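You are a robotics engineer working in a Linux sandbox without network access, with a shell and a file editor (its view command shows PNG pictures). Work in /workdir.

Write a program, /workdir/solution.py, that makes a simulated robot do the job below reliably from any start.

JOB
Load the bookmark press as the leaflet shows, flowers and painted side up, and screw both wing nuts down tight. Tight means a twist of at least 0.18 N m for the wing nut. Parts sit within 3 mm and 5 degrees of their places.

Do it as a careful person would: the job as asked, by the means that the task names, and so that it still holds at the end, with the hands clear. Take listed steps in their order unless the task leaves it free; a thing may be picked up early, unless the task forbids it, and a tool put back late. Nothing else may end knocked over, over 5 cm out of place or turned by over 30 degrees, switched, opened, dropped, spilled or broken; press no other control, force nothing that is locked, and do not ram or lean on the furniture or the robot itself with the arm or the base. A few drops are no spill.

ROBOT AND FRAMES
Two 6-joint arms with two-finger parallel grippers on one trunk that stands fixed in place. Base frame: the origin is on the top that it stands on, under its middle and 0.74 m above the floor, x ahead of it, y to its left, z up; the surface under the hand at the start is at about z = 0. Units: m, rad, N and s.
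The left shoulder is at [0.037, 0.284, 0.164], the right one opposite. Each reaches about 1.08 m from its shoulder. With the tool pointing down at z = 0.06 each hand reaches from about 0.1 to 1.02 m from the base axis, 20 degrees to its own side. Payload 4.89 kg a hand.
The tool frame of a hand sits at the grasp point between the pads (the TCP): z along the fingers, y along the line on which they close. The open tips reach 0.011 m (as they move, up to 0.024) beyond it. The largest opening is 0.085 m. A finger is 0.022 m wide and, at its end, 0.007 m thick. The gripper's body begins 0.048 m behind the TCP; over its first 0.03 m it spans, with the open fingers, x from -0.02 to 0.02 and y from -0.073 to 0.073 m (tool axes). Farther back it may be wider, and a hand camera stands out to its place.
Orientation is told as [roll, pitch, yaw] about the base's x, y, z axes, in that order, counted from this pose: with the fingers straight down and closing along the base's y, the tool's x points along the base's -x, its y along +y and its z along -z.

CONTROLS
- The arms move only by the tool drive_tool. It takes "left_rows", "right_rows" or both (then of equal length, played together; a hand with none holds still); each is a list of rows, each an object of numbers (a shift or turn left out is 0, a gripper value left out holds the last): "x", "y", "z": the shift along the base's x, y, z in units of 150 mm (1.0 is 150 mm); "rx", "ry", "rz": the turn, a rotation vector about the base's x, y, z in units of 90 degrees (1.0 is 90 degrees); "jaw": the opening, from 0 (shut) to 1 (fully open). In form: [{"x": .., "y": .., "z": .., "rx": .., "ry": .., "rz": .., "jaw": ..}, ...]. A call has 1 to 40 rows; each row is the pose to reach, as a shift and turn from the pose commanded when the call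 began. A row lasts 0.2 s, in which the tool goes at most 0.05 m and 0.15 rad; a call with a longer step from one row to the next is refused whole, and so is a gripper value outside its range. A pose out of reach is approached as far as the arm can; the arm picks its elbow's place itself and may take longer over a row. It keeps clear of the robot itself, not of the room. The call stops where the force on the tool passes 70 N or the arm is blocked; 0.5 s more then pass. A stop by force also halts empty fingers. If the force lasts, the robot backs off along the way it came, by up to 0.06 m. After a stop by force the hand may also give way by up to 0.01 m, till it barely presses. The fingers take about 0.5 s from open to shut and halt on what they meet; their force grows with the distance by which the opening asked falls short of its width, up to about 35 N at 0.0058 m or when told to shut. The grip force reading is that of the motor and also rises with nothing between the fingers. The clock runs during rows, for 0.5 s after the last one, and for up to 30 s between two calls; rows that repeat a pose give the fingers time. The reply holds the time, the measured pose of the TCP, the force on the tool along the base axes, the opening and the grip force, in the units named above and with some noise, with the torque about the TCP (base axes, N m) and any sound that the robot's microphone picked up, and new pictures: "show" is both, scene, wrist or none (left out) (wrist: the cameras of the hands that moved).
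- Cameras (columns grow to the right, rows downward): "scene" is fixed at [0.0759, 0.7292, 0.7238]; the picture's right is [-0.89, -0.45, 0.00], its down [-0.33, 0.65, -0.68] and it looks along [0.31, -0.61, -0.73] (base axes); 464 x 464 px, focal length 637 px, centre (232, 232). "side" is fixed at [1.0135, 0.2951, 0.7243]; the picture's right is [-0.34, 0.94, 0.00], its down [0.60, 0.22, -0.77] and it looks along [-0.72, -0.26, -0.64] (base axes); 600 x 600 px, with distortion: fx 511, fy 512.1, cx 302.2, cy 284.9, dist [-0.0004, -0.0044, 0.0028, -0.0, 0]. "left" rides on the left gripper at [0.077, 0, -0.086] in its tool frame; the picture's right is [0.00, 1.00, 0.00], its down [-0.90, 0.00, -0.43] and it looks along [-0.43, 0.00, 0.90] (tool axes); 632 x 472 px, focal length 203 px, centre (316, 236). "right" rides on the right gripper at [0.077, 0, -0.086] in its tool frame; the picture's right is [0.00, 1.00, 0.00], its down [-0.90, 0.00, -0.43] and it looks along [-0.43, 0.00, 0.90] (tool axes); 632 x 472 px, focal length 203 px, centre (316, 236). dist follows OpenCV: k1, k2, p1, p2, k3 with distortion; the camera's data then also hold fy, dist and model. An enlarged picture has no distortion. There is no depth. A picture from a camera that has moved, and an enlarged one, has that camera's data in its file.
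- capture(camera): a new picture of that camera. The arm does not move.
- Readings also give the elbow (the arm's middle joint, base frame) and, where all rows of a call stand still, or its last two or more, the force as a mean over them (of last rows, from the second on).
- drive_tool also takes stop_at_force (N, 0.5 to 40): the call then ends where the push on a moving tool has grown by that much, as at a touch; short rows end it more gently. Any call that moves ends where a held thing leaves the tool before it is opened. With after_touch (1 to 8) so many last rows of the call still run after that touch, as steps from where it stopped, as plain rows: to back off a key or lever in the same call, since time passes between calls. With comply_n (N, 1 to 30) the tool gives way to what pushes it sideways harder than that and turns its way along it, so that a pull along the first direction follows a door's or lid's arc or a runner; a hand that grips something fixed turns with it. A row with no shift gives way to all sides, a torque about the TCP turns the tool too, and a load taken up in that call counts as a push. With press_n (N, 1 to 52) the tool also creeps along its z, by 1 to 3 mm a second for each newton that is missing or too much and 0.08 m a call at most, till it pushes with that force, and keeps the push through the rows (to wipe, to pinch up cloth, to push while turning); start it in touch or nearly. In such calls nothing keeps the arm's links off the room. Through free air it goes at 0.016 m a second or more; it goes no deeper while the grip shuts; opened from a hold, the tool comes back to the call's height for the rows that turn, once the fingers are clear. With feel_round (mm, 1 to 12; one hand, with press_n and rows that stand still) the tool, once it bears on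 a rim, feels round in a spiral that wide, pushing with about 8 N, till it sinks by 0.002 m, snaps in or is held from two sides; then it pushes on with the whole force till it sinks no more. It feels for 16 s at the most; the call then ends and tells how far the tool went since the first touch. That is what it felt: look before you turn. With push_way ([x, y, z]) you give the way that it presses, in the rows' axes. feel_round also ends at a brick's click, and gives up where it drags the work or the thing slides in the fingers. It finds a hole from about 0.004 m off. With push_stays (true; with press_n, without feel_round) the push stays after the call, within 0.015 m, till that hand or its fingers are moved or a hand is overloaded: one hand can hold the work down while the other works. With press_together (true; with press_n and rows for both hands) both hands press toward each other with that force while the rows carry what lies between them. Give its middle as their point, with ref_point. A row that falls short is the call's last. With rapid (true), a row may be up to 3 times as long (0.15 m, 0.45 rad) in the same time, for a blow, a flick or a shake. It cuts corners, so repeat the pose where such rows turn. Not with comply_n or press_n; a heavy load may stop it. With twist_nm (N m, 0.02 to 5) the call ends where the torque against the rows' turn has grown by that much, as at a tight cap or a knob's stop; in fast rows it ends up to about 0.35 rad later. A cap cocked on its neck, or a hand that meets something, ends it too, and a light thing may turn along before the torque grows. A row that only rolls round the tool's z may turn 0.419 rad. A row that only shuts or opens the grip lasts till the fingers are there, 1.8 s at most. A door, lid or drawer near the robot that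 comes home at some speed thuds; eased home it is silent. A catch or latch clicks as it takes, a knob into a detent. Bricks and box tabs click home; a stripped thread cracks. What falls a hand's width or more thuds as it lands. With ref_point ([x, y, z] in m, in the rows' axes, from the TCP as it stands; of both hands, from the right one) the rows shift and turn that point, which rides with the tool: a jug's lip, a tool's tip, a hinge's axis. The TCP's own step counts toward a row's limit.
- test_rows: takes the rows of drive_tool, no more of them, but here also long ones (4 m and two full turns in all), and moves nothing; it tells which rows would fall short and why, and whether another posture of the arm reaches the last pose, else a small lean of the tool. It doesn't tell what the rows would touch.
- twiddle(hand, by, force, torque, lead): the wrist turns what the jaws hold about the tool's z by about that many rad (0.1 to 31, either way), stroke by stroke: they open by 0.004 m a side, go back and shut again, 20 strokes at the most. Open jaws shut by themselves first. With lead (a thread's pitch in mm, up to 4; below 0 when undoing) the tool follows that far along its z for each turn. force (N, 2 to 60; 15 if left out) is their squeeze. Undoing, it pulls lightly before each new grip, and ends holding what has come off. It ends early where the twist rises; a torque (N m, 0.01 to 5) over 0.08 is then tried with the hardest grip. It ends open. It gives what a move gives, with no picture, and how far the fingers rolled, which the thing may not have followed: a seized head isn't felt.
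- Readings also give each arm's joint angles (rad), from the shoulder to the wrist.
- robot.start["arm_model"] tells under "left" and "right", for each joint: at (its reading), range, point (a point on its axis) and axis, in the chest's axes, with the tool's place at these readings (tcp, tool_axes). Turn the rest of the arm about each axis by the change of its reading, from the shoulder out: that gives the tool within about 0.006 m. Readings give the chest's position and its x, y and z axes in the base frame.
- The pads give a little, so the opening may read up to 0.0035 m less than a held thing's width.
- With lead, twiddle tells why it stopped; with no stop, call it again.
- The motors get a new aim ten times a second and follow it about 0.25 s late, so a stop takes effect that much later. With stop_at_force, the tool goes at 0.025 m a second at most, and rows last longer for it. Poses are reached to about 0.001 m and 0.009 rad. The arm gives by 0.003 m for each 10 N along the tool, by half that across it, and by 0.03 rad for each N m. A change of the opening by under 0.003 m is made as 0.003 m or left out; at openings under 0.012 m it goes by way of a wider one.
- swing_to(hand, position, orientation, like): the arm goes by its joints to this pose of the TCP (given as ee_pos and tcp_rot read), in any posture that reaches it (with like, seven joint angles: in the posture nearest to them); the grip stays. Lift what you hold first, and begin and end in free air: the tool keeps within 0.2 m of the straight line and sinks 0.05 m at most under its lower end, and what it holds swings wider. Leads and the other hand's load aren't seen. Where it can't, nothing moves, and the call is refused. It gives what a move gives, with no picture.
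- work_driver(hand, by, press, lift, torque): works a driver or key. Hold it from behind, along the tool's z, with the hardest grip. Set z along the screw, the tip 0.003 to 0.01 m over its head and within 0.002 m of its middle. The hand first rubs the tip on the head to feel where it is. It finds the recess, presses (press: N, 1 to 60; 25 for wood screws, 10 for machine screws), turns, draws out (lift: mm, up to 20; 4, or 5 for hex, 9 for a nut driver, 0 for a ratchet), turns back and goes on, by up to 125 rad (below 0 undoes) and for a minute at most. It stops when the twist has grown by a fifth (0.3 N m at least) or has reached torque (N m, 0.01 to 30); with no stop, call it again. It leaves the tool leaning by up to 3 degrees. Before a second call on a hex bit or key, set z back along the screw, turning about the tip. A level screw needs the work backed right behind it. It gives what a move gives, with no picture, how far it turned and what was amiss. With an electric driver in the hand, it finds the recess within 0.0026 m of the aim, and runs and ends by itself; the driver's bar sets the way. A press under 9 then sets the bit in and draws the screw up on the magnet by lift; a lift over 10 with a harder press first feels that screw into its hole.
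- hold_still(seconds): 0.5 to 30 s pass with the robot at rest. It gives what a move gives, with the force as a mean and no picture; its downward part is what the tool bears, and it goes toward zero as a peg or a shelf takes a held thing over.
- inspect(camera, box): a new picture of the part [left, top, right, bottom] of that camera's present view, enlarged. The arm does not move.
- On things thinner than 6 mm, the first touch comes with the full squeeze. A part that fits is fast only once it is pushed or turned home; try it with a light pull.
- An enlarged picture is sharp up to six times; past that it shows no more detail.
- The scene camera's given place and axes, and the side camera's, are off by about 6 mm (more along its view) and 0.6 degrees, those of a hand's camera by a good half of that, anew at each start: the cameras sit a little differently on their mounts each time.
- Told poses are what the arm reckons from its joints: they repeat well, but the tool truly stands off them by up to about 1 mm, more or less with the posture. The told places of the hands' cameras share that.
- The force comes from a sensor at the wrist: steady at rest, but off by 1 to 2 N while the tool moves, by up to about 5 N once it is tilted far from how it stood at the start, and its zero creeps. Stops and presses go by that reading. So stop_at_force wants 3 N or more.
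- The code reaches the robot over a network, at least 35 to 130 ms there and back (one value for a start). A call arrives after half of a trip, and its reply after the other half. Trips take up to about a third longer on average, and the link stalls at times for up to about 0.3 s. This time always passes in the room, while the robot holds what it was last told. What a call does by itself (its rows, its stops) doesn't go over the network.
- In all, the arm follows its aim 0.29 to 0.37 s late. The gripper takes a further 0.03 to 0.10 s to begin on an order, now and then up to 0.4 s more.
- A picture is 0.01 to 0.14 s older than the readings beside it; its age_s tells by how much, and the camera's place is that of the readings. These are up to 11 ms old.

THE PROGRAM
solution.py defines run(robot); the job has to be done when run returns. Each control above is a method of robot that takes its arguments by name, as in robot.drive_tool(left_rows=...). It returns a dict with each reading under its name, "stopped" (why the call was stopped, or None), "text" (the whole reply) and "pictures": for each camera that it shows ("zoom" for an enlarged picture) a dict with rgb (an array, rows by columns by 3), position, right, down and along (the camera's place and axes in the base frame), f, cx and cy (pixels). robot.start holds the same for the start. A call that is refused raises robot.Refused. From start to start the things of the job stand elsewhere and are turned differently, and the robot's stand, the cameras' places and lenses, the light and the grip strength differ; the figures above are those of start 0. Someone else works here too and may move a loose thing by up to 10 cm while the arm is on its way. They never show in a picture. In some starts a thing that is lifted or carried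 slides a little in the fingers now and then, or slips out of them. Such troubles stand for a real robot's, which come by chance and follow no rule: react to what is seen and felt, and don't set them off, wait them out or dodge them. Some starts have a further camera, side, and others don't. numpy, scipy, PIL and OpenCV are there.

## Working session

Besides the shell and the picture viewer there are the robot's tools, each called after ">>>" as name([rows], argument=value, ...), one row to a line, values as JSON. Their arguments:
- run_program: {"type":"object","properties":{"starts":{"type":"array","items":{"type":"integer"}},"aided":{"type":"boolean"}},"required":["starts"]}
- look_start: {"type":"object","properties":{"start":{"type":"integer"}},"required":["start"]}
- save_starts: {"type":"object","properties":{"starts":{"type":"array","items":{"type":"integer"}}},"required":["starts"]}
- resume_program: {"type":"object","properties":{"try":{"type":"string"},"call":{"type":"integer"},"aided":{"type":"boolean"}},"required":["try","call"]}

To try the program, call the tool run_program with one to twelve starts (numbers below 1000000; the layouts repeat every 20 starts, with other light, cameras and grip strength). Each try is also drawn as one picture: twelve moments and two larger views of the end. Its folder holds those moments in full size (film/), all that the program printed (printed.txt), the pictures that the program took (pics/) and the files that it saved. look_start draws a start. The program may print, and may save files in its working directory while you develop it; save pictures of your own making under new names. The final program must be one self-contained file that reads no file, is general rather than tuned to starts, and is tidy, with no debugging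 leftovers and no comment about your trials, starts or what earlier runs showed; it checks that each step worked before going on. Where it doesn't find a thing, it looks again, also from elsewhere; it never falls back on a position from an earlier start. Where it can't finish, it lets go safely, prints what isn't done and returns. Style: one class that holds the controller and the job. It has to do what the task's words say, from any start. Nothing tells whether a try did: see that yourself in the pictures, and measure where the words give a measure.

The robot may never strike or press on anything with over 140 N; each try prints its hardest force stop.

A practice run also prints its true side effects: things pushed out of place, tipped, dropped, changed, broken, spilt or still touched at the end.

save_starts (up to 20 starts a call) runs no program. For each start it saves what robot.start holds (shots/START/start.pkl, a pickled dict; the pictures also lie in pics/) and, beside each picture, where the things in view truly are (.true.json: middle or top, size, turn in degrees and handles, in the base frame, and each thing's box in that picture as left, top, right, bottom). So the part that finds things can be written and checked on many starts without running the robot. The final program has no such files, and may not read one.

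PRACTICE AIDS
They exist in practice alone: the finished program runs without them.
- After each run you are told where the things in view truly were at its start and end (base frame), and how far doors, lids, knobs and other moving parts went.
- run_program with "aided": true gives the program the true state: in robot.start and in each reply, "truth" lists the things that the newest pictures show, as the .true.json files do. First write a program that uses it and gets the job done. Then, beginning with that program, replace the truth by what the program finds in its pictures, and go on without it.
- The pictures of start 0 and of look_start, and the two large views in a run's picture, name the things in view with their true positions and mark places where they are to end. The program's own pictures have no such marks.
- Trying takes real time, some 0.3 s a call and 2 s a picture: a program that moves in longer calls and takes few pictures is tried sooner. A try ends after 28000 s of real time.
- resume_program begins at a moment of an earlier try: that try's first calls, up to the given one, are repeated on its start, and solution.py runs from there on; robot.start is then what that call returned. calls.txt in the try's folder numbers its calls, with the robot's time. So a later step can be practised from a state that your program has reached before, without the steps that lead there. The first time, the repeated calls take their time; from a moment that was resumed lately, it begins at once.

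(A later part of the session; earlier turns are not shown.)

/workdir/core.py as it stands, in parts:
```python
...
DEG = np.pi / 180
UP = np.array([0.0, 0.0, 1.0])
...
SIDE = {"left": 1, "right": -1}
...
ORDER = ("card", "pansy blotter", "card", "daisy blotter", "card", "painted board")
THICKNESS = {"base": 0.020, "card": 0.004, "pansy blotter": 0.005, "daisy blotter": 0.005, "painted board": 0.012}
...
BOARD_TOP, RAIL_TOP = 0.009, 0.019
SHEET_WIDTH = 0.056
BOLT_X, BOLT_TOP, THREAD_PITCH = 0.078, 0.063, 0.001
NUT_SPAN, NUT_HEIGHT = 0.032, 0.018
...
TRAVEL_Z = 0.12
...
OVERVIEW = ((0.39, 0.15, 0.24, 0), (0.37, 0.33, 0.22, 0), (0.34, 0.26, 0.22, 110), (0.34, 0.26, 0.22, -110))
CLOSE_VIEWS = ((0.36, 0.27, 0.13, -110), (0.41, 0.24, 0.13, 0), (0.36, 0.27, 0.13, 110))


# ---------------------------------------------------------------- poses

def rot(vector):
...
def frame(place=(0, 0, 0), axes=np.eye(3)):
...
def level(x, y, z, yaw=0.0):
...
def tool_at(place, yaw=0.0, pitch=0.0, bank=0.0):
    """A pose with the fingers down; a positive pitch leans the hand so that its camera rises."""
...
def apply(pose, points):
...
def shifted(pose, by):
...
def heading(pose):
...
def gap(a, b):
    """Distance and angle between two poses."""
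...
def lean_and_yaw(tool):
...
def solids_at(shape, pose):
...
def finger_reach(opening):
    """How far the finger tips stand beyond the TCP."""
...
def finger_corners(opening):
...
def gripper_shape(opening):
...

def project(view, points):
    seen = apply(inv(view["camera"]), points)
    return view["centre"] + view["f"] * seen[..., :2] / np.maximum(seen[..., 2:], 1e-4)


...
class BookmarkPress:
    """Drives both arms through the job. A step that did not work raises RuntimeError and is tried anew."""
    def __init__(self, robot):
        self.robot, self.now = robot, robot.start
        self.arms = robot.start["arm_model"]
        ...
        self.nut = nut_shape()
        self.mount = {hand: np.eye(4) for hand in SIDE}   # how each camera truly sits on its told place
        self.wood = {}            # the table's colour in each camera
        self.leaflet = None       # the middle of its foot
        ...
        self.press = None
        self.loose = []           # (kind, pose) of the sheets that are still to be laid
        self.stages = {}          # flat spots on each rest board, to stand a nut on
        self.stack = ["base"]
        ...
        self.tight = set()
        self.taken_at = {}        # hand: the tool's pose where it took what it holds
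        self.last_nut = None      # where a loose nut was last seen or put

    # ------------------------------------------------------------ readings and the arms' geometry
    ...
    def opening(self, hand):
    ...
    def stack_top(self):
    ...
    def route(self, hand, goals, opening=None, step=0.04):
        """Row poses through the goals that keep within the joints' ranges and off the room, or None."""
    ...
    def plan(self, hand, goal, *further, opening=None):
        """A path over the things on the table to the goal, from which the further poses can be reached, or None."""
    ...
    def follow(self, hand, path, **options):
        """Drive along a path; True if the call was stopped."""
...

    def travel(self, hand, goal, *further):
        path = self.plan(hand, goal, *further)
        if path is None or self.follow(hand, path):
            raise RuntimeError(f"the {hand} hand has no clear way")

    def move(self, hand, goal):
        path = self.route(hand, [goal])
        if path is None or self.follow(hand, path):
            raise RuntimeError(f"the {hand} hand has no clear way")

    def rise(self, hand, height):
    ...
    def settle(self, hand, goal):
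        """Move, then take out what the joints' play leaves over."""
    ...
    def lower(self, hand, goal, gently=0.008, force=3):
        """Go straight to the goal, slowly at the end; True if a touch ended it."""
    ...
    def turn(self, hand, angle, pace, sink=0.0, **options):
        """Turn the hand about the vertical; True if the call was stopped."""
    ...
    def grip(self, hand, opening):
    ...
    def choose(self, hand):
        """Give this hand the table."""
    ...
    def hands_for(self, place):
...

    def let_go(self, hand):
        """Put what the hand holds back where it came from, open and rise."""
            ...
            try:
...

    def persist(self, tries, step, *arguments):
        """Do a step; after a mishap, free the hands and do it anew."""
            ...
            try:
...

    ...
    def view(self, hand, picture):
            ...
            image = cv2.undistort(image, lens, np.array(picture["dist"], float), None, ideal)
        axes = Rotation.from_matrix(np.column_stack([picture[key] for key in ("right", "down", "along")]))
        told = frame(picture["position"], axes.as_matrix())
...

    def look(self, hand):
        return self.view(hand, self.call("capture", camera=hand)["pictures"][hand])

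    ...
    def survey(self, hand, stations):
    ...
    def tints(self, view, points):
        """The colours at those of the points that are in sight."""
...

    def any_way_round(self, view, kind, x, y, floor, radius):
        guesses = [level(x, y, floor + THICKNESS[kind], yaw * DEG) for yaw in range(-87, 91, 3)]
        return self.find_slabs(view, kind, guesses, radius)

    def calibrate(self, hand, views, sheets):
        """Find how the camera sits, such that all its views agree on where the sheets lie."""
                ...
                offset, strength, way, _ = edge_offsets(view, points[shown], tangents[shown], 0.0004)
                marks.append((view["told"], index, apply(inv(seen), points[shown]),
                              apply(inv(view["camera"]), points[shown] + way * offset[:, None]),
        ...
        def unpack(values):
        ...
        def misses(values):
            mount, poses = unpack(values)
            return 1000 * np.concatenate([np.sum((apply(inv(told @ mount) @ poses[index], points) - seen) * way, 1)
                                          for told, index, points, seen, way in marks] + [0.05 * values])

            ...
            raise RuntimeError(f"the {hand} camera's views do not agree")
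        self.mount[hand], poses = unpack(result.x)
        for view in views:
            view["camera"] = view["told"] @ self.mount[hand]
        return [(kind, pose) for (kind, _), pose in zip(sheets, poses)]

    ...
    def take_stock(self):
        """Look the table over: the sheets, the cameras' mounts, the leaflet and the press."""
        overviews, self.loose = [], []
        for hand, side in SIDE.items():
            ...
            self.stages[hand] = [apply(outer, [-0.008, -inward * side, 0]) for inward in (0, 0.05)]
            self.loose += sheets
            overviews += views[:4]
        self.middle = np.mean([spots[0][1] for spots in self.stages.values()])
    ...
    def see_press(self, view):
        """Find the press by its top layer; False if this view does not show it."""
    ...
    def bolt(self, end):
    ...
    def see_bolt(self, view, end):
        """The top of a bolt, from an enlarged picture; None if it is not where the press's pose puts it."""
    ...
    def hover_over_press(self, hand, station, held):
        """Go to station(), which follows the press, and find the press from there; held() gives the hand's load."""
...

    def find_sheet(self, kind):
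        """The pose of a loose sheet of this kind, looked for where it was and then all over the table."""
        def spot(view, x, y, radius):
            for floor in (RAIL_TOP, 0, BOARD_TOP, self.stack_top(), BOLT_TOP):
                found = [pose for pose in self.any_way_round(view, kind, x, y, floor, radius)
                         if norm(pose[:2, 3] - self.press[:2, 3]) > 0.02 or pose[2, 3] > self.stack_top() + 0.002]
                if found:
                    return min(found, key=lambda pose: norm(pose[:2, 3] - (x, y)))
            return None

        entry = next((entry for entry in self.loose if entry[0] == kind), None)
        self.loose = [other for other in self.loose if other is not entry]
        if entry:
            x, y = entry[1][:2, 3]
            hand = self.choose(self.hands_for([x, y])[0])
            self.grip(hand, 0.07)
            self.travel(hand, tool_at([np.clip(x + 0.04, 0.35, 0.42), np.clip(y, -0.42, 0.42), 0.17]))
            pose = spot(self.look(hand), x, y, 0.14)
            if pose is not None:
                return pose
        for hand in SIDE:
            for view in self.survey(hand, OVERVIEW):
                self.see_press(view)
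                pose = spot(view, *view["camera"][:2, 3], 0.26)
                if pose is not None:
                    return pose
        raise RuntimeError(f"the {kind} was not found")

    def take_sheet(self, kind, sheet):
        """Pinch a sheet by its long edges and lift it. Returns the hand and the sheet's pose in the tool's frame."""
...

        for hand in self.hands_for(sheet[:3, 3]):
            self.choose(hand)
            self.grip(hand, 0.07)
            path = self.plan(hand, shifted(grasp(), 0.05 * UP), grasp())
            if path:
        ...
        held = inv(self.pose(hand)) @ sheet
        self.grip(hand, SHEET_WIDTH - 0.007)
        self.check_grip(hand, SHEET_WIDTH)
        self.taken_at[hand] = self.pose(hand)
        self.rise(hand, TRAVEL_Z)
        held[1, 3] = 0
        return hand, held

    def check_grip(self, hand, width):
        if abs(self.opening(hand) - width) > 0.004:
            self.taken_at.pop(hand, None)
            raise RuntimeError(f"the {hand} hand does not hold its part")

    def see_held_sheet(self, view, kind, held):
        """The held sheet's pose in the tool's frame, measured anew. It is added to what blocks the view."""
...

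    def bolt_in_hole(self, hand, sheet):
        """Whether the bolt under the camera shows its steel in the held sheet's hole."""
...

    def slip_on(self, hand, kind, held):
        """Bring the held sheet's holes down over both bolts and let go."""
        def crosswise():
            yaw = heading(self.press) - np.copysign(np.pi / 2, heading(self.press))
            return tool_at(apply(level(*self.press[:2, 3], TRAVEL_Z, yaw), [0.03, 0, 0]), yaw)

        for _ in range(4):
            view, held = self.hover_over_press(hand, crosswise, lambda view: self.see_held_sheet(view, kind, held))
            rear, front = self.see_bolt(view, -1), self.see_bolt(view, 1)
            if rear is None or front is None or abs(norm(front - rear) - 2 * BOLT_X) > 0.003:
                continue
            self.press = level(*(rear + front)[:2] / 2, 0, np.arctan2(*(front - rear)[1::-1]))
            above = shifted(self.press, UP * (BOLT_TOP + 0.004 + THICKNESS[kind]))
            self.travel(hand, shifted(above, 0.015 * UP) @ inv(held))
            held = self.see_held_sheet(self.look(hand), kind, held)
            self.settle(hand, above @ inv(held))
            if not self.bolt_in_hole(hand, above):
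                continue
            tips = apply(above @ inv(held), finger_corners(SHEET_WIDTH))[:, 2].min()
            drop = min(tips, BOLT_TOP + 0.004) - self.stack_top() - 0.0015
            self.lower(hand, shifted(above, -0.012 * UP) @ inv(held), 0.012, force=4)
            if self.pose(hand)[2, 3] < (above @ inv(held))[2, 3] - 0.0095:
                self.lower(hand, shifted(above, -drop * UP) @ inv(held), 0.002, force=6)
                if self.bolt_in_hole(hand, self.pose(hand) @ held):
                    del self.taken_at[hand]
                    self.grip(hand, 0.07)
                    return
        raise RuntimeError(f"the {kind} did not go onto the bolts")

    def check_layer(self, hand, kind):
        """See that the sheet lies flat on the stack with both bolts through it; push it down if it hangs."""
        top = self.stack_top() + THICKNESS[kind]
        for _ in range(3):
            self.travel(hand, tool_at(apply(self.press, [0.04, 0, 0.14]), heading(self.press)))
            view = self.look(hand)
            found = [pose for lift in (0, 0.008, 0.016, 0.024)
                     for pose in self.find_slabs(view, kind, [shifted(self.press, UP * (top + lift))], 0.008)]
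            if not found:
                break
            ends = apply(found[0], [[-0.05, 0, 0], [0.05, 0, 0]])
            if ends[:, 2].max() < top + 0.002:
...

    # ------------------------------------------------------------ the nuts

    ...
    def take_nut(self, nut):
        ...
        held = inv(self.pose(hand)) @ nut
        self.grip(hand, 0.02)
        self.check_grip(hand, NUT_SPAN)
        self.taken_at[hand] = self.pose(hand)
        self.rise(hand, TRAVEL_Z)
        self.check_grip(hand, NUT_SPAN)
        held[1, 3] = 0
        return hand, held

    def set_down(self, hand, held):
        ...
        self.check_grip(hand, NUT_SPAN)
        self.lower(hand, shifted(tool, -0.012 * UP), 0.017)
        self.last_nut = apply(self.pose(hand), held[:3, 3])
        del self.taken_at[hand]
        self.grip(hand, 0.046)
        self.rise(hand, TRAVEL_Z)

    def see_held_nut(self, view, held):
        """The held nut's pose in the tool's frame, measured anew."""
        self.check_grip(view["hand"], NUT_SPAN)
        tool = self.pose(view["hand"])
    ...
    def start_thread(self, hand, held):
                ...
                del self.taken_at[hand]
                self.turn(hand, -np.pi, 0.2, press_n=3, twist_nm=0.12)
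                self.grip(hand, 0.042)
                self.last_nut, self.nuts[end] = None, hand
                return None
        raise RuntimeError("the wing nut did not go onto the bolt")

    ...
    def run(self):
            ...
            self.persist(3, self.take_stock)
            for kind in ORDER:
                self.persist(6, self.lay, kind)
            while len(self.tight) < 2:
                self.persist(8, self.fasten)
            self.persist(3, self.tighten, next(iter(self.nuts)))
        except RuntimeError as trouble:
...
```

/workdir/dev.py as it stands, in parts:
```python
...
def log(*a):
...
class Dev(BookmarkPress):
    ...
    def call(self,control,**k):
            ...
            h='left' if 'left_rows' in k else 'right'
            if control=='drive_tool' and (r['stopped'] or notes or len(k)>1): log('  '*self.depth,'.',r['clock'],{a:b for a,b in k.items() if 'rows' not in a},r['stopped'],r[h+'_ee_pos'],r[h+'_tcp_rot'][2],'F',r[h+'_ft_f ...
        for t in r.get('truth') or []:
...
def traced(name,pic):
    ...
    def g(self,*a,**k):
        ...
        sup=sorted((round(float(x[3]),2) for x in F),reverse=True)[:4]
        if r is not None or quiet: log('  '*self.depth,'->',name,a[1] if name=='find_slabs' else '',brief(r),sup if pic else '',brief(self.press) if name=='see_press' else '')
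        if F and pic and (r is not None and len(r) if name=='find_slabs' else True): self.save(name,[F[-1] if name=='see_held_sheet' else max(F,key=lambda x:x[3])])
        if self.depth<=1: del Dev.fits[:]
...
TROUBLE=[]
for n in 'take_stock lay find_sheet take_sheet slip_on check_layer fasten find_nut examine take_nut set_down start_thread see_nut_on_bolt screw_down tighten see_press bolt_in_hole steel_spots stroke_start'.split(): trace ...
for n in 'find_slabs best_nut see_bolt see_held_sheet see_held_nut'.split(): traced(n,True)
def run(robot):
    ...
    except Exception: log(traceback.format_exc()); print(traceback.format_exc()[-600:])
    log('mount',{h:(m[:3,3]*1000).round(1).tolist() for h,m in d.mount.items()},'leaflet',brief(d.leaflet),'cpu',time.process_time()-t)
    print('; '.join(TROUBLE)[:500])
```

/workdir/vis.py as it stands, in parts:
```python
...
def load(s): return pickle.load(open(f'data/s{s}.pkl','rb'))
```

View /workdir/v/a.png

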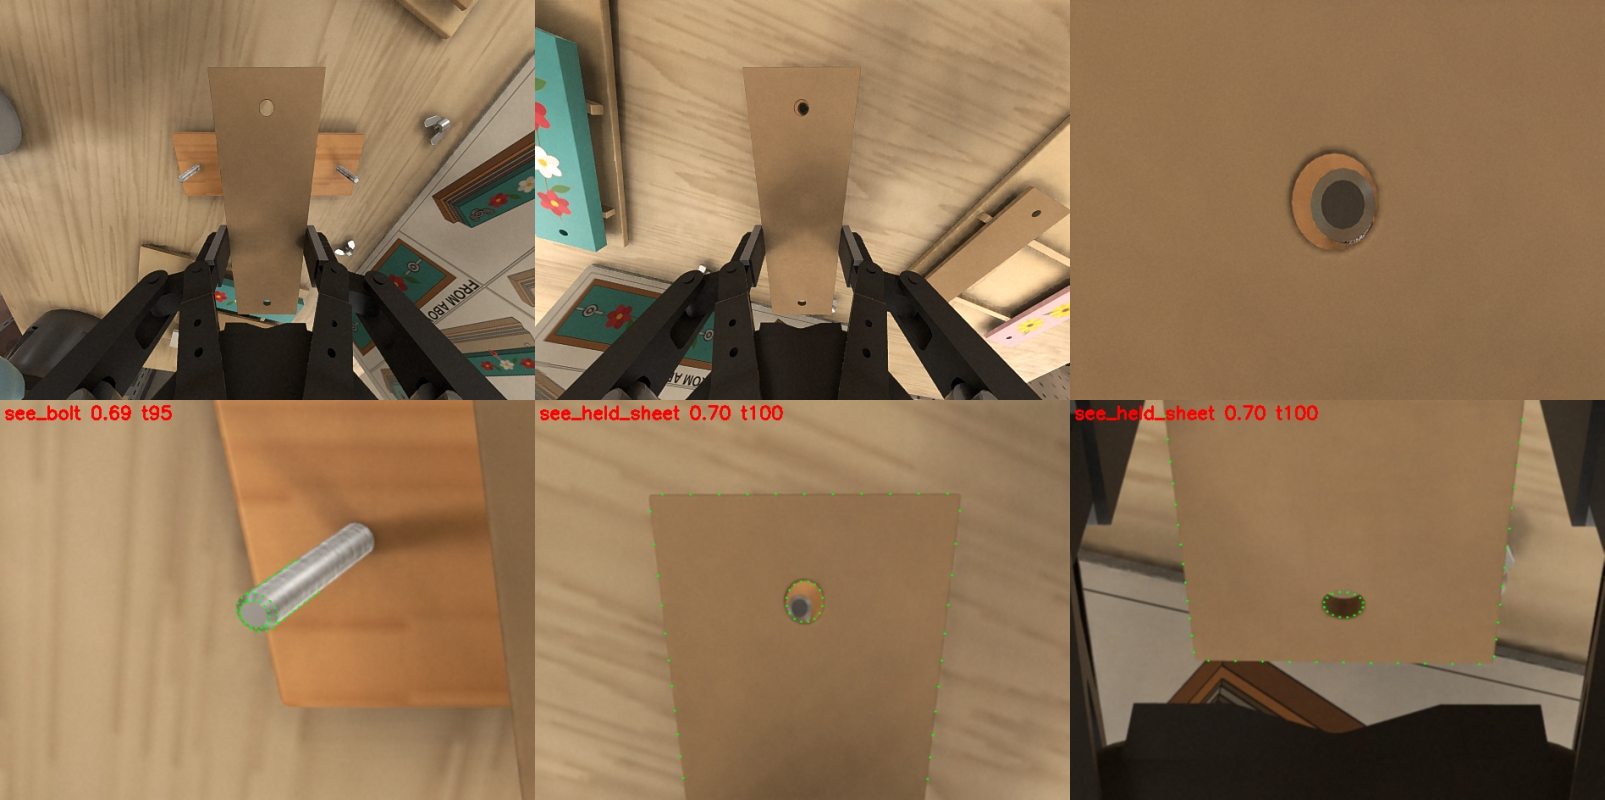

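```bash
cd /workdir; python3 - <<'E'
import pickle,numpy as np
from core import *
d=pickle.load(open('data/s0.pkl','rb'))['data']
for e in d[:14]:
    p=e['pic']; told=frame(p['position'],np.column_stack([p[k] for k in('right','down','along')]))
    T=e['tool']
    if isinstance(T,tuple) or np.shape(T)!=(4,4): print(type(T),T); break
    r=inv(T)@told
    print(e['hand'],e['tag'],(T[:3,3]).round(3),round(lean_and_yaw(T)[1]/DEG),(r[:3,3]*1000).round(2),(r[:3,2]).round(4),r[:3,0].round(4))
E
cat runs/020_start0/pics/085_left.json; echo; cat runs/020_start0/pics/086_zoom.json; echo;cat runs/020_start0/pics/092_left.json; echo; cat runs/020_start0/pics/093_zoom.json
```

```text
left survey [0.36 0.28 0.24] 0 [ 77.1  -0.3 -85.8] [-4.291e-01 -3.000e-04  9.033e-01] [1.e-04 1.e+00 3.e-04]
right survey [ 0.36 -0.28  0.24] 0 [ 77.3   0.2 -86.5] [-4.294e-01 -1.000e-04  9.032e-01] [1.e-04 1.e+00 2.e-04]
left nut [0.36 0.28 0.24] 0 [ 77.1  -0.3 -85.8] [-4.291e-01 -3.000e-04  9.033e-01] [1.e-04 1.e+00 3.e-04]
right nut [ 0.36 -0.28  0.24] 0 [ 77.2   0.2 -86.6] [-0.4294  0.      0.9032] [1.e-04 1.e+00 1.e-04]
left survey [0.36 0.28 0.24] 110 [ 76.7    0.54 -85.7 ] [-0.4305  0.0016  0.9026] [ 6.0e-04  1.0e+00 -1.4e-03]
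right survey [ 0.36 -0.28  0.24] -110 [ 77.34  -0.71 -86.3 ] [-4.312e-01 -6.000e-04  9.023e-01] [0.0014 1.     0.0015]
left nut [0.36 0.28 0.24] 110 [ 76.7    0.54 -85.7 ] [-0.4305  0.0014  0.9026] [ 2.000e-04  9.999e-01 -1.400e-03]
left survey [0.36 0.28 0.24] -110 [ 76.59  -0.65 -85.47] [-4.312e-01  7.000e-04  9.022e-01] [ 7.000e-04  9.999e-01 -3.000e-04]
right survey [ 0.36 -0.28  0.24] 110 [ 7.592e+01 -3.000e-02 -8.645e+01] [-0.4304  0.0019  0.9027] [ 9.0e-04  1.0e+00 -1.7e-03]
left nut [0.36 0.28 0.24] -110 [ 76.55  -0.74 -85.47] [-4.311e-01  8.000e-04  9.022e-01] [ 1.1e-03  1.0e+00 -4.0e-04]
right nut [ 0.36 -0.28  0.24] 110 [ 7.588e+01  6.000e-02 -8.645e+01] [-0.4305  0.0015  0.9027] [ 2.0e-04  1.0e+00 -1.6e-03]
left survey [0.36  0.279 0.12 ] -110 [ 76.61  -0.47 -85.6 ] [-0.4313 -0.0011  0.9022] [7.0e-04 1.0e+00 1.5e-03]
right survey [ 0.36 -0.28  0.12] 110 [ 7.606e+01 -7.000e-02 -8.627e+01] [-4.302e-01  7.000e-04  9.028e-01] [ 5.e-04  1.e+00 -5.e-04]
left survey [0.361 0.28  0.12 ] 0 [ 77.4   -0.38 -85.7 ] [-4.287e-01  6.000e-04  9.034e-01] [ 5.e-04  1.e+00 -4.e-04]
{"position": [0.305, 0.0874, 0.2054], "right": [0.9484, 0.3172, 0.0024], "down": [0.2852, -0.8558, 0.4314], "along": [0.1389, -0.4085, -0.9021], "f": 203.2, "cx": 316.0, "cy": 236.0, "age_s": 0.046}
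{"position": [0.3051, 0.0874, 0.2055], "right": [0.9483, 0.3174, 0.0024], "down": [0.2854, -0.8558, 0.4314], "along": [0.139, -0.4084, -0.9022], "f": 535.8, "cx": 321.3, "cy": 524.7, "age_s": 0.033}
{"position": [0.2541, 0.0242, 0.1839], "right": [-0.3107, 0.9505, -0.0029], "down": [0.8574, 0.2816, 0.4307], "along": [0.4102, 0.1313, -0.9025], "f": 203.2, "cx": 316.0, "cy": 236.0, "age_s": 0.037}
{"position": [0.2541, 0.0242, 0.1839], "right": [-0.3106, 0.9506, -0.0028], "down": [0.8575, 0.2815, 0.4307], "along": [0.4102, 0.1313, -0.9025], "f": 535.1, "cx": 321.3, "cy": 524.4, "age_s": 0.023}
```

```bash
cd /workdir; cat > t7.py <<'E'
import pickle,numpy as np,sys
import core
from core import *
class R: pass
res={}
_ls=core.least_squares
def ls(*a,**k):
    r=_ls(*a,**k); res['m']=np.median(np.abs(r.fun)); res['rms']=np.sqrt(np.mean(np.minimum(r.fun**2,1))); return r
core.least_squares=ls
CAM=frame([0.077,0,-0.086],np.column_stack([[0,1,0],[-0.9028,0,-0.4301],[-0.4301,0,0.9028]]))
for s in range(0,8):
    d=pickle.load(open(f'data/s{s}.pkl','rb'))['data']
    r=R(); r.start=pickle.load(open(f'shots/{s}/start.pkl','rb'))
    for hand,side in SIDE.items():
        out=[]
        for mode in (0,1):
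            b=BookmarkPress(r); views=[]
            for e in d:
                if e['hand']==hand and e['tag']=='survey':
                    v=b.view(hand,e['pic']); v['solids']=solids_at(gripper_shape(0.085),e['tool'])
                    if mode: v['told']=v['camera']=e['tool']@CAM
                    views.append(v)
            table=np.array([[x,y*side,0] for x in np.arange(0.14,0.46,0.01) for y in np.arange(-0.1,0.45,0.01)])
            b.wood[hand]=np.median(np.vstack([b.tints(v,table) for v in views[:3]]),0)
            sheets=[]
            for kind in sorted(set(ORDER)):
                for pose in b.any_way_round(views[0],kind,0.34,0.3*side,RAIL_TOP,0.24):
                    if all(gap(pose,o)[0]>0.05 for _,o in sheets): sheets.append((kind,pose))
            b.calibrate(hand,views,sheets); out.append((round(res['m'],3),round(res['rms'],3)))
        print(s,hand,len(views),len(sheets),out)
E
python3 t7.py 2>&1 | sed 's/np.float64//g'
```

```text
0 left 6 3 [((0.176), (0.355)), ((0.175), (0.358))]
0 right 6 3 [((0.162), (0.334)), ((0.16), (0.337))]
1 left 6 3 [((0.197), (0.396)), ((0.206), (0.401))]
1 right 6 3 [((0.202), (0.375)), ((0.198), (0.374))]
2 left 6 4 [((0.174), (0.357)), ((0.167), (0.355))]
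2 right 6 3 [((0.229), (0.416)), ((0.243), (0.418))]
3 left 6 4 [((0.164), (0.366)), ((0.185), (0.371))]
3 right 6 3 [((0.152), (0.296)), ((0.172), (0.32))]
4 left 6 4 [((0.188), (0.359)), ((0.18), (0.365))]
4 right 6 3 [((0.268), (0.438)), ((0.252), (0.435))]
5 left 6 3 [((0.187), (0.369)), ((0.2), (0.372))]
5 right 6 3 [((0.188), (0.35)), ((0.184), (0.356))]
6 left 6 4 [((0.168), (0.364)), ((0.17), (0.362))]
6 right 6 4 [((0.186), (0.389)), ((0.202), (0.403))]
7 left 6 3 [((0.18), (0.366)), ((0.188), (0.354))]
7 right 6 3 [((0.171), (0.36)), ((0.176), (0.355))]
```

```bash
cd /workdir; python3 - <<'E'
s=open('core.py').read()
def rep(a,b,cnt=1):
    global s
    assert s.count(a)>=1,a
    assert cnt!=1 or s.count(a)==1,(a,s.count(a))
    s=s.replace(a,b)
def block(start,end,new):
    global s
    i=s.index(start); j=s.index(end,i+1)
    s=s[:i]+new+s[j:]
rep('''        self.mount = {hand: np.eye(4) for hand in SIDE}   # how each camera truly sits on its told place
''','''        self.mount = {hand: inv(self.pose(hand)) @ told_pose(robot.start["pictures"][hand]) for hand in SIDE}
''')
rep('''def project(view, points):''','''def told_pose(picture):
    axes = np.column_stack([picture[key] for key in ("right", "down", "along")])
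    return frame(picture["position"], Rotation.from_matrix(axes).as_matrix())


def project(view, points):''')
block('''        axes = Rotation.from_matrix(np.column_stack([picture[key]''','''    def look(''','''        tool = self.pose(hand)
        return {"hand": hand, "image": cv2.GaussianBlur(image, (0, 0), 0.6), "f": f, "centre": centre,
                "camera": tool @ self.mount[hand], "solids": solids_at(gripper_shape(self.opening(hand)), tool)}

''')
rep('marks.append((view["told"], index','marks.append((view["camera"], index')
rep('''            mount, poses = unpack(values)
            return 1000 * np.concatenate([np.sum((apply(inv(told @ mount) @ poses[index], points) - seen) * way, 1)
                                          for told, index, points, seen, way in marks] + [0.05 * values])''',
'''            error, poses = unpack(values)
            return 1000 * np.concatenate([np.sum((apply(inv(camera @ error) @ poses[index], points) - seen) * way, 1)
                                          for camera, index, points, seen, way in marks] + [0.05 * values])''')
rep('''        self.mount[hand], poses = unpack(result.x)
        for view in views:
            view["camera"] = view["told"] @ self.mount[hand]
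''','''        error, poses = unpack(result.x)
        self.mount[hand] = self.mount[hand] @ error
        for view in views:
            view["camera"] = view["camera"] @ error
''')
# holding
rep('''        self.taken_at = {}        # hand: the tool's pose where it took what it holds
''','''        self.load = {}            # hand: the width of what it holds, and the tool's pose where it took it
''')
block('''    def let_go(self''','''    def persist(''','''    def take_hold(self, hand, width, opening):
        """Shut the fingers on a part of this width and lift it."""
        self.grip(hand, opening)
        self.load[hand] = width, self.pose(hand)
        self.check_grip(hand)
        self.rise(hand, TRAVEL_Z)
        self.check_grip(hand)

    def holds(self, hand):
        return hand in self.load and abs(self.opening(hand) - self.load[hand][0]) < 0.004

    def check_grip(self, hand):
        if not self.holds(hand):
            raise RuntimeError(f"the {hand} hand does not hold its part")

    def release(self, hand):
        """Open the fingers clear of the part, and note where it is left."""
        self.load.pop(hand, None)
        self.last_place = self.pose(hand)[:3, 3]
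        self.grip(hand, float(np.clip(self.opening(hand) + 0.014, 0.042, 0.085)))

    def let_go(self, hand):
        """Put what the hand still holds back where it came from, open and rise."""
        try:
            if self.holds(hand):
                self.travel(hand, shifted(self.load[hand][1], UP * 0.03))
                self.lower(hand, self.load[hand][1])
        except RuntimeError:
            if self.holds(hand):
                self.lower(hand, shifted(self.pose(hand), UP * (0.02 - self.pose(hand)[2, 3])))
        if hand in self.load:
            self.release(hand)
        elif self.opening(hand) < 0.04:
            self.grip(hand, 0.042)
        self.rise(hand, TRAVEL_Z)

''')
rep('''        self.last_nut = None      # where a loose nut was last seen or put
''','''        self.last_place = None    # where the part in work was last seen, put or lost
''')
block('''    def find_sheet(self''','''    def take_sheet(''','''    def find_sheet(self, kind):
        """The pose of a sheet of this kind that is not yet part of the stack, nearest to where it was last."""
        def spot(view, x, y, radius):
            for floor in (RAIL_TOP, self.stack_top(), 0, BOARD_TOP, BOLT_TOP):
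                found = [pose for pose in self.any_way_round(view, kind, x, y, floor, radius)
                         if norm(pose[:2, 3] - self.press[:2, 3]) > 0.02 or pose[2, 3] > self.stack_top() + 0.002]
                if found:
                    return min(found, key=lambda pose: norm(pose[:2, 3] - (x, y)))
            return None

        if self.last_place is not None:
            x, y, _ = self.last_place
            hand = self.choose(self.hand or self.hands_for([x, y])[0])
            self.travel(hand, tool_at([np.clip(x + 0.04, 0.35, 0.42), np.clip(y, -0.42, 0.42), 0.17]))
            view = self.look(hand)
            pose = spot(view, x, y, 0.14)
            if pose is not None:
                return pose
        for hand in SIDE:
            for view in self.survey(hand, OVERVIEW):
                self.see_press(view)
                pose = spot(view, *view["camera"][:2, 3], 0.26)
                if pose is not None:
                    return pose
        raise RuntimeError(f"the {kind} was not found")

''')
open('core.py','w').write(s)
E
```

```text
(no output)
```

```bash
cd /workdir; cat > ed.py <<'E'
class Ed:
    def __init__(s,f='core.py'): s.f=f; s.s=open(f).read()
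    def rep(s,a,b,cnt=1):
        assert s.s.count(a)==cnt,(a,s.s.count(a))
        s.s=s.s.replace(a,b)
    def block(s,start,end,new):
        i=s.s.index(start); j=s.s.index(end,i+1)
        s.s=s.s[:i]+new+s.s[j:]
    def save(s):
        open(s.f,'w').write(s.s)
        open('solution.py','w').write(open('core.py').read()+open('dev.py').read())
        compile(open('solution.py').read(),'solution.py','exec')
E
python3 - <<'E'
from ed import Ed
e=Ed()
e.block('''    def find_sheet(self''','''    def take_sheet(''','''    def spot_sheet(self, view, kind, place, radius):
        """The sheet of this kind that is nearest to a place and not part of the stack, or None."""
        best, distance = None, np.inf
        for floor, slope, bank in LIES:
            for pose in self.any_way_round(view, kind, place[0], place[1], floor, radius, slope * DEG, bank * DEG):
                off = norm(pose[:2, 3] - place[:2])
                if off < distance - 0.02 and (gap(pose, self.press)[0] > 0.06 or pose[2, 3] > self.stack_top()):
                    best, distance = pose, off
            if distance < 0.03:
                break
        return best

    def find_sheet(self, kind):
        """The pose of the sheet in work, looked for where it was last and then all over the table."""
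        if self.last_place is not None:
            x, y, _ = self.last_place
            hand = self.choose(self.hands_for(self.last_place)[0])
            self.travel(hand, tool_at([np.clip(x + 0.04, 0.35, 0.42), np.clip(y, -0.42, 0.42), 0.17]))
            pose = self.spot_sheet(self.look(hand), kind, self.last_place, 0.14)
            if pose is not None:
                return pose
        for hand in SIDE:
            for view in self.survey(hand, OVERVIEW):
                pose = self.spot_sheet(view, kind, view["camera"][:3, 3], 0.26)
                if pose is not None:
                    return pose
        raise RuntimeError(f"the {kind} was not found")

''')
e.rep('''        for hand in self.hands_for(sheet[:3, 3]):
            self.choose(hand)
            self.grip(hand, 0.07)
''','''        for hand in self.hands_for(sheet[:3, 3]):
            self.grip(self.choose(hand), 0.07)
''')
e.rep('''        self.grip(hand, SHEET_WIDTH - 0.007)
        self.check_grip(hand, SHEET_WIDTH)
        self.taken_at[hand] = self.pose(hand)
        self.rise(hand, TRAVEL_Z)
        held[1, 3] = 0
        return hand, held

    def check_grip(self, hand, width):
        if abs(self.opening(hand) - width) > 0.004:
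            self.taken_at.pop(hand, None)
            raise RuntimeError(f"the {hand} hand does not hold its part")
''','''        held[1, 3] = 0
        self.take_hold(hand, SHEET_WIDTH, SHEET_WIDTH - 0.007)
        return hand, held
''')
e.rep("        self.check_grip(hand, SHEET_WIDTH)\n","        self.check_grip(hand)\n")
e.block('''    def bolt_in_hole(''','''    # ------------------------------------------------------------ the nuts''','''    def slip_on(self, hand, kind, held):
        """Bring the held sheet's holes down over both bolts and let go."""
        def crosswise():
            yaw = heading(self.press) - np.copysign(np.pi / 2, heading(self.press))
            return tool_at(apply(level(*self.press[:2, 3], TRAVEL_Z, yaw), [0.03, 0, 0]), yaw)

        def tool_for(clearance):
            return shifted(self.press, UP * (BOLT_TOP + clearance + THICKNESS[kind])) @ inv(held)

        for _ in range(4):
            view, held = self.hover_over_press(hand, crosswise, lambda view: self.see_held_sheet(view, kind, held))
            rear, front = self.see_bolt(view, -1), self.see_bolt(view, 1)
            if rear is None or front is None or abs(norm(front - rear) - 2 * BOLT_X) > 0.003:
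                continue
            self.press = level(*(rear + front)[:2] / 2, 0, np.arctan2(*(front - rear)[1::-1]))
            self.travel(hand, tool_for(0.008))
            view = self.look(hand)
            through_hole = self.see_bolt(view, -1)
            if through_hole is not None:
                self.press = shifted(self.press, through_hole - self.bolt(-1))
            held = self.see_held_sheet(view, kind, held)
            self.settle(hand, tool_for(0.003))
            self.lower(hand, tool_for(-0.008), 0.011, force=4)
            self.check_grip(hand)
            if self.pose(hand)[2, 3] < tool_for(-0.0055)[2, 3]:
                tips = apply(tool_for(0), finger_corners(SHEET_WIDTH))[:, 2].min()
                self.lower(hand, tool_for(self.stack_top() + 0.0015 - min(tips, BOLT_TOP)), 0.002, force=6)
                if self.see_bolt(self.look(hand), -1) is not None:
                    self.release(hand)
                    return
        raise RuntimeError(f"the {kind} did not go onto the bolts")

    def push_down(self, sheet, top):
        """Push the higher end of a sheet that hangs on the bolts down to the stack."""
        spot = max(apply(sheet, [[-0.05, 0, 0], [0.05, 0, 0]]), key=lambda point: point[2])
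        hand = self.choose(self.hands_for(spot)[0])
        self.grip(hand, 0.03)
        push = tool_at(spot + UP * finger_reach(0.03), heading(self.press))
        self.travel(hand, shifted(push, 0.01 * UP))
        self.lower(hand, shifted(push, UP * (top - spot[2] - 0.001)), force=6)
        self.rise(hand, TRAVEL_Z)
        self.grip(hand, 0.07)

    def lay(self, kind):
        """Look at the sheet in work and do what it still needs, until it lies flat on the stack."""
        top = self.stack_top() + THICKNESS[kind]
        for _ in range(4):
            sheet = self.find_sheet(kind)
            self.last_place = sheet[:3, 3]
            holes = apply(inv(self.press) @ sheet, [[-BOLT_X, 0, 0], [BOLT_X, 0, 0]])
            beside = norm(np.abs(holes[:, :2]) - (BOLT_X, 0), axis=1).max() > 0.004
            if beside or holes[:, 2].max() > BOLT_TOP + THICKNESS[kind] - 0.002:
                hand, held = self.take_sheet(kind, sheet)
                self.slip_on(hand, kind, held)
            elif holes[:, 2].max() > top + 0.003:
                self.push_down(sheet, top)
            else:
                self.stack.append(kind)
                return
        raise RuntimeError(f"the {kind} does not lie flat on the stack")

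''')
e.rep('''    def any_way_round(self, view, kind, x, y, floor, radius):
        guesses = [level(x, y, floor + THICKNESS[kind], yaw * DEG) for yaw in range(-87, 91, 3)]
''','''    def any_way_round(self, view, kind, x, y, floor, radius, slope=0.0, bank=0.0):
        lean = frame(axes=rot([0, slope, 0]) @ rot([bank, 0, 0]))
        guesses = [level(x, y, floor + THICKNESS[kind], yaw * DEG) @ lean for yaw in range(-87, 91, 3)]
''')
e.rep('''CLOSE_VIEWS = ((0.36, 0.27, 0.13, -110), (0.41, 0.24, 0.13, 0), (0.36, 0.27, 0.13, 110))
''','''CLOSE_VIEWS = ((0.36, 0.27, 0.13, -110), (0.41, 0.24, 0.13, 0), (0.36, 0.27, 0.13, 110))
# How a sheet may lie: the height of its middle, its slope along and across, in degrees.
LIES = ((RAIL_TOP, 0, 0), (0.04, 0, 0), (0, 0, 0), (BOLT_TOP, 0, 0), (0.015, 8, 0), (0.015, -8, 0), (0.035, 17, 0),
        (0.035, -17, 0), (0.012, 0, 22), (0.012, 0, -22))
''')
e.rep('''            for kind in ORDER:
                self.persist(6, self.lay, kind)
''','''            for kind in ORDER:
                self.last_place = self.places[kind].pop() if self.places[kind] else None
                self.persist(6, self.lay, kind)
            self.last_place = None
''')
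e.rep('''        self.loose = []           # (kind, pose) of the sheets that are still to be laid
''','''        self.places = {}          # kind: where the loose sheets of that kind were seen
''')
e.rep("overviews, self.loose = [], []","overviews, self.places = [], {kind: [] for kind in ORDER}")
e.rep('''            self.loose += sheets
''','''            for kind, pose in sheets:
                self.places[kind].append(pose[:3, 3])
''')
e.rep('''        self.grip(hand, 0.02)
        self.check_grip(hand, NUT_SPAN)
        self.taken_at[hand] = self.pose(hand)
        self.rise(hand, TRAVEL_Z)
        self.check_grip(hand, NUT_SPAN)
        held[1, 3] = 0
''','''        held[1, 3] = 0
        self.take_hold(hand, NUT_SPAN, 0.02)
''')
e.rep('''        self.check_grip(hand, NUT_SPAN)
        self.lower(hand, shifted(tool, -0.012 * UP), 0.017)
        self.last_nut = apply(self.pose(hand), held[:3, 3])
        del self.taken_at[hand]
        self.grip(hand, 0.046)
''','''        self.lower(hand, shifted(tool, -0.012 * UP), 0.017)
        self.check_grip(hand)
        self.release(hand)
        self.last_place = apply(self.pose(hand), held[:3, 3])
''')
e.rep('self.check_grip(view["hand"], NUT_SPAN)','self.check_grip(view["hand"])')
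e.rep('''                self.check_grip(hand, NUT_SPAN)
                del self.taken_at[hand]
                self.turn(hand, -np.pi, 0.2, press_n=3, twist_nm=0.12)
                self.grip(hand, 0.042)
                self.last_nut, self.nuts[end] = None, hand
''','''                self.turn(hand, -np.pi, 0.2, press_n=3, twist_nm=0.12)
                self.check_grip(hand)
                self.release(hand)
                self.last_place, self.nuts[end] = None, hand
''')
e.s=e.s.replace('self.last_nut','self.last_place')
e.rep('''        if path is None or self.follow(hand, path):
            raise RuntimeError(f"the {hand} hand has no clear way")

    def move(self, hand, goal):
        path = self.route(hand, [goal])
        if path is None or self.follow(hand, path):
            raise RuntimeError(f"the {hand} hand has no clear way")
''','''        self.go(hand, path)

    def move(self, hand, goal):
        self.go(hand, self.route(hand, [goal]))
''')
e.rep('''    def travel(self, hand, goal, *further):
        path = self.plan(hand, goal, *further)
        self.go(hand, path)
''','''    def go(self, hand, path):
        if path is None:
            raise RuntimeError(f"the {hand} hand has no clear way")
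        if self.follow(hand, path):
            raise RuntimeError(self.now["stopped"])

    def travel(self, hand, goal):
        self.go(hand, self.plan(hand, goal))
''')
e.s=e.s.replace("        self.follow(hand, path)\n","        self.go(hand, path)\n")
e.save()
d=Ed('dev.py')
d.rep("slip_on check_layer","slip_on push_down")
d.rep("see_press bolt_in_hole steel","see_press steel")
d.rep("        if r is not None or quiet: log(","        mute=name=='find_slabs' and (not self.leaflet is not None or not r)\n        if (r is not None or quiet) and not mute: log(")
d.rep("        if F and pic and (r","        if F and pic and not mute and (r")
d.rep("r['stopped'],r[h+'_ee_pos']","(r['stopped'] or '').split(';')[0][:70].replace('the force on the tool changed','F').replace('stopped in ',''),r[h+'_ee_pos']")
d.rep("r[h+'_grip_width'],notes)","r[h+'_grip_width'],[n[:100] for n in notes if not n.startswith('stopped')])")
d.rep("{h:(m[:3,3]*1000).round(1).tolist()","{h:(m[:3,3]*1000).round(1).tolist()")
d.save()
E
grep -n "taken_at\|self.loose" core.py
```

```text
(no output)
```

>>> run_program(starts=[0,2], aided=true)

```text
start 0: the program ran to its end; ended at 470 s after 414 calls; force stops 0; side effects: none; picture: runs/021_start0/film.png
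truly, at the start (base frame, m): bookmark press base middle [0.322, 0.044, 0.031], turned 18.0 degrees; corrugated card middle [0.337, 0.252, 0.021], turned -7.0 degrees; pansy blotter middle [0.345, -0.341, 0.022], turned -2.0 degrees; corrugated card middle [0.349, -0.257, 0.021], turned -2.0 degrees; daisy blotter middle [0.358, 0.419, 0.022], turned -7.0 degrees; corrugated card middle [0.348, 0.335, 0.021], turned -7.0 degrees; painted press board middle [0.352, -0.173, 0.025], turned -2.0 degrees; wing nut middle [0.48, 0.139, 0.007], turned -33.0 degrees; wing nut middle [0.472, -0.039, 0.007], turned -117.0 degrees; bookmark press leaflet middle [0.614, 0.014, 0.133], turned -91.0 degrees; blotter rest board middle [0.316, -0.256, 0.01], turned -92.0 degrees; card rest board middle [0.315, 0.34, 0.01], turned -97.0 degrees; brush washer plug middle [0.824, 0.2, 0.06], turned 90.0 degrees; bud vase middle [0.85, 0.0, 0.067], turned 0.0 degrees; lantern base middle [0.632, -0.36, -0.163], turned -90.0 degrees; paint tube middle [0.94, -0.07, 0.064], turned 80.0 degrees
truly, at the end (base frame, m): bookmark press base middle [0.321, 0.044, 0.031], turned 18.0 degrees; corrugated card middle [0.322, 0.043, 0.022], turned 18.0 degrees; pansy blotter middle [0.322, 0.043, 0.026], turned 18.0 degrees; corrugated card middle [0.32, 0.043, 0.031], turned 18.0 degrees; daisy blotter middle [0.321, 0.044, 0.035], turned 18.0 degrees; corrugated card middle [0.321, 0.043, 0.04], turned 18.0 degrees; painted press board middle [0.358, -0.119, 0.016], turned -3.0 degrees; wing nut middle [0.48, 0.139, 0.007], turned -33.0 degrees; wing nut middle [0.472, -0.039, 0.007], turned -117.0 degrees; card rest board middle [0.315, 0.34, 0.01], turned -97.0 degrees
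Stopped: the painted board is no longer where it was.
Not done: lay the painted board, screw a wing nut tight, screw a wing nut tight.
103 take_sheet: the card is no longer where it was; 271 lay: the card does not lie flat on the stack; 413 slip_on: stopped in row 5 (right hand): the held thing left the tool; the commanded pose is now the measured one; 429 take_sheet: the fingers met something above the painted board; 438 take_sheet: the painted board is no longer where it was; 446 take_sheet: the painted board is no longer where it was; 454 take_sheet: the painted board is no longer where it was; 462 take_sheet: the painted bo

start 2: the program ran to its end; ended at 546 s after 386 calls; force stops 0; side effects: none; picture: runs/021_start2/film.png
truly, at the start (base frame, m): bookmark press base middle [0.371, 0.034, 0.031], turned 104.0 degrees; corrugated card middle [0.349, 0.265, 0.021], turned -1.0 degrees; pansy blotter middle [0.388, -0.319, 0.022], turned 0.0 degrees; corrugated card middle [0.388, -0.235, 0.021], turned 0.0 degrees; daisy blotter middle [0.353, 0.433, 0.022], turned -1.0 degrees; corrugated card middle [0.351, 0.349, 0.021], turned -1.0 degrees; painted press board middle [0.388, -0.151, 0.025], turned 0.0 degrees; wing nut middle [0.396, 0.192, 0.007], turned -10.0 degrees; wing nut middle [0.193, -0.153, 0.007], turned -105.0 degrees; bookmark press leaflet middle [0.608, 0.044, 0.133], turned -90.0 degrees; blotter rest board middle [0.355, -0.235, 0.01], turned -90.0 degrees; brush washer plug middle [0.824, 0.2, 0.06], turned 90.0 degrees; pencil sharpener shavings tray middle [0.876, -0.21, 0.021], slid to 0.0 (shut 0.0, open 0.055); brush washer bowl middle [0.96, 0.202, 0.083], turned 90.0 degrees; bud vase middle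 [0.85, 0.0, 0.067], turned 0.0 degrees; pencil sharpener crank middle [0.937, -0.21, 0.119], turned to -0.0 degrees (shut 0.0, open 360.0)
truly, at the end (base frame, m): bookmark press base middle [0.371, 0.034, 0.031], turned 104.0 degrees; corrugated card middle [0.372, 0.034, 0.031], turned -76.0 degrees; pansy blotter middle [0.372, 0.034, 0.027], turned -76.0 degrees; corrugated card middle [0.371, 0.033, 0.022], turned -76.0 degrees; daisy blotter middle [0.353, 0.433, 0.022], turned -1.0 degrees; corrugated card middle [0.351, 0.349, 0.021], turned -1.0 degrees; painted press board middle [0.388, -0.151, 0.025], turned 0.0 degrees; wing nut middle [0.396, 0.192, 0.007], turned -10.0 degrees; wing nut middle [0.193, -0.153, 0.007], turned -105.0 degrees
truly, parts that move: pencil sharpener shavings tray slides from 0 (shut) to 55 (open) mm: 0 at the start, 0 to 0 on the way, 0 at the end; pencil sharpener crank turns from 0 (shut) to 360 (open) degrees: -0 at the start, -0 to -0 on the way, -0 at the end
Stopped: the card does not lie flat on the stack.
Not done: lay the card, lay the daisy blotter, lay the card, lay the painted board, screw a wing nut tight, screw a wing nut tight.
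248 take_sheet: the left hand does not hold its part; 270 take_sheet: the left hand does not hold its part; 314 take_sheet: the left hand does not hold its part; 359 take_sheet: the left hand does not hold its part; 451 lay: the card does not lie flat on the stack; 538 lay: the card does not lie flat on the stack
```

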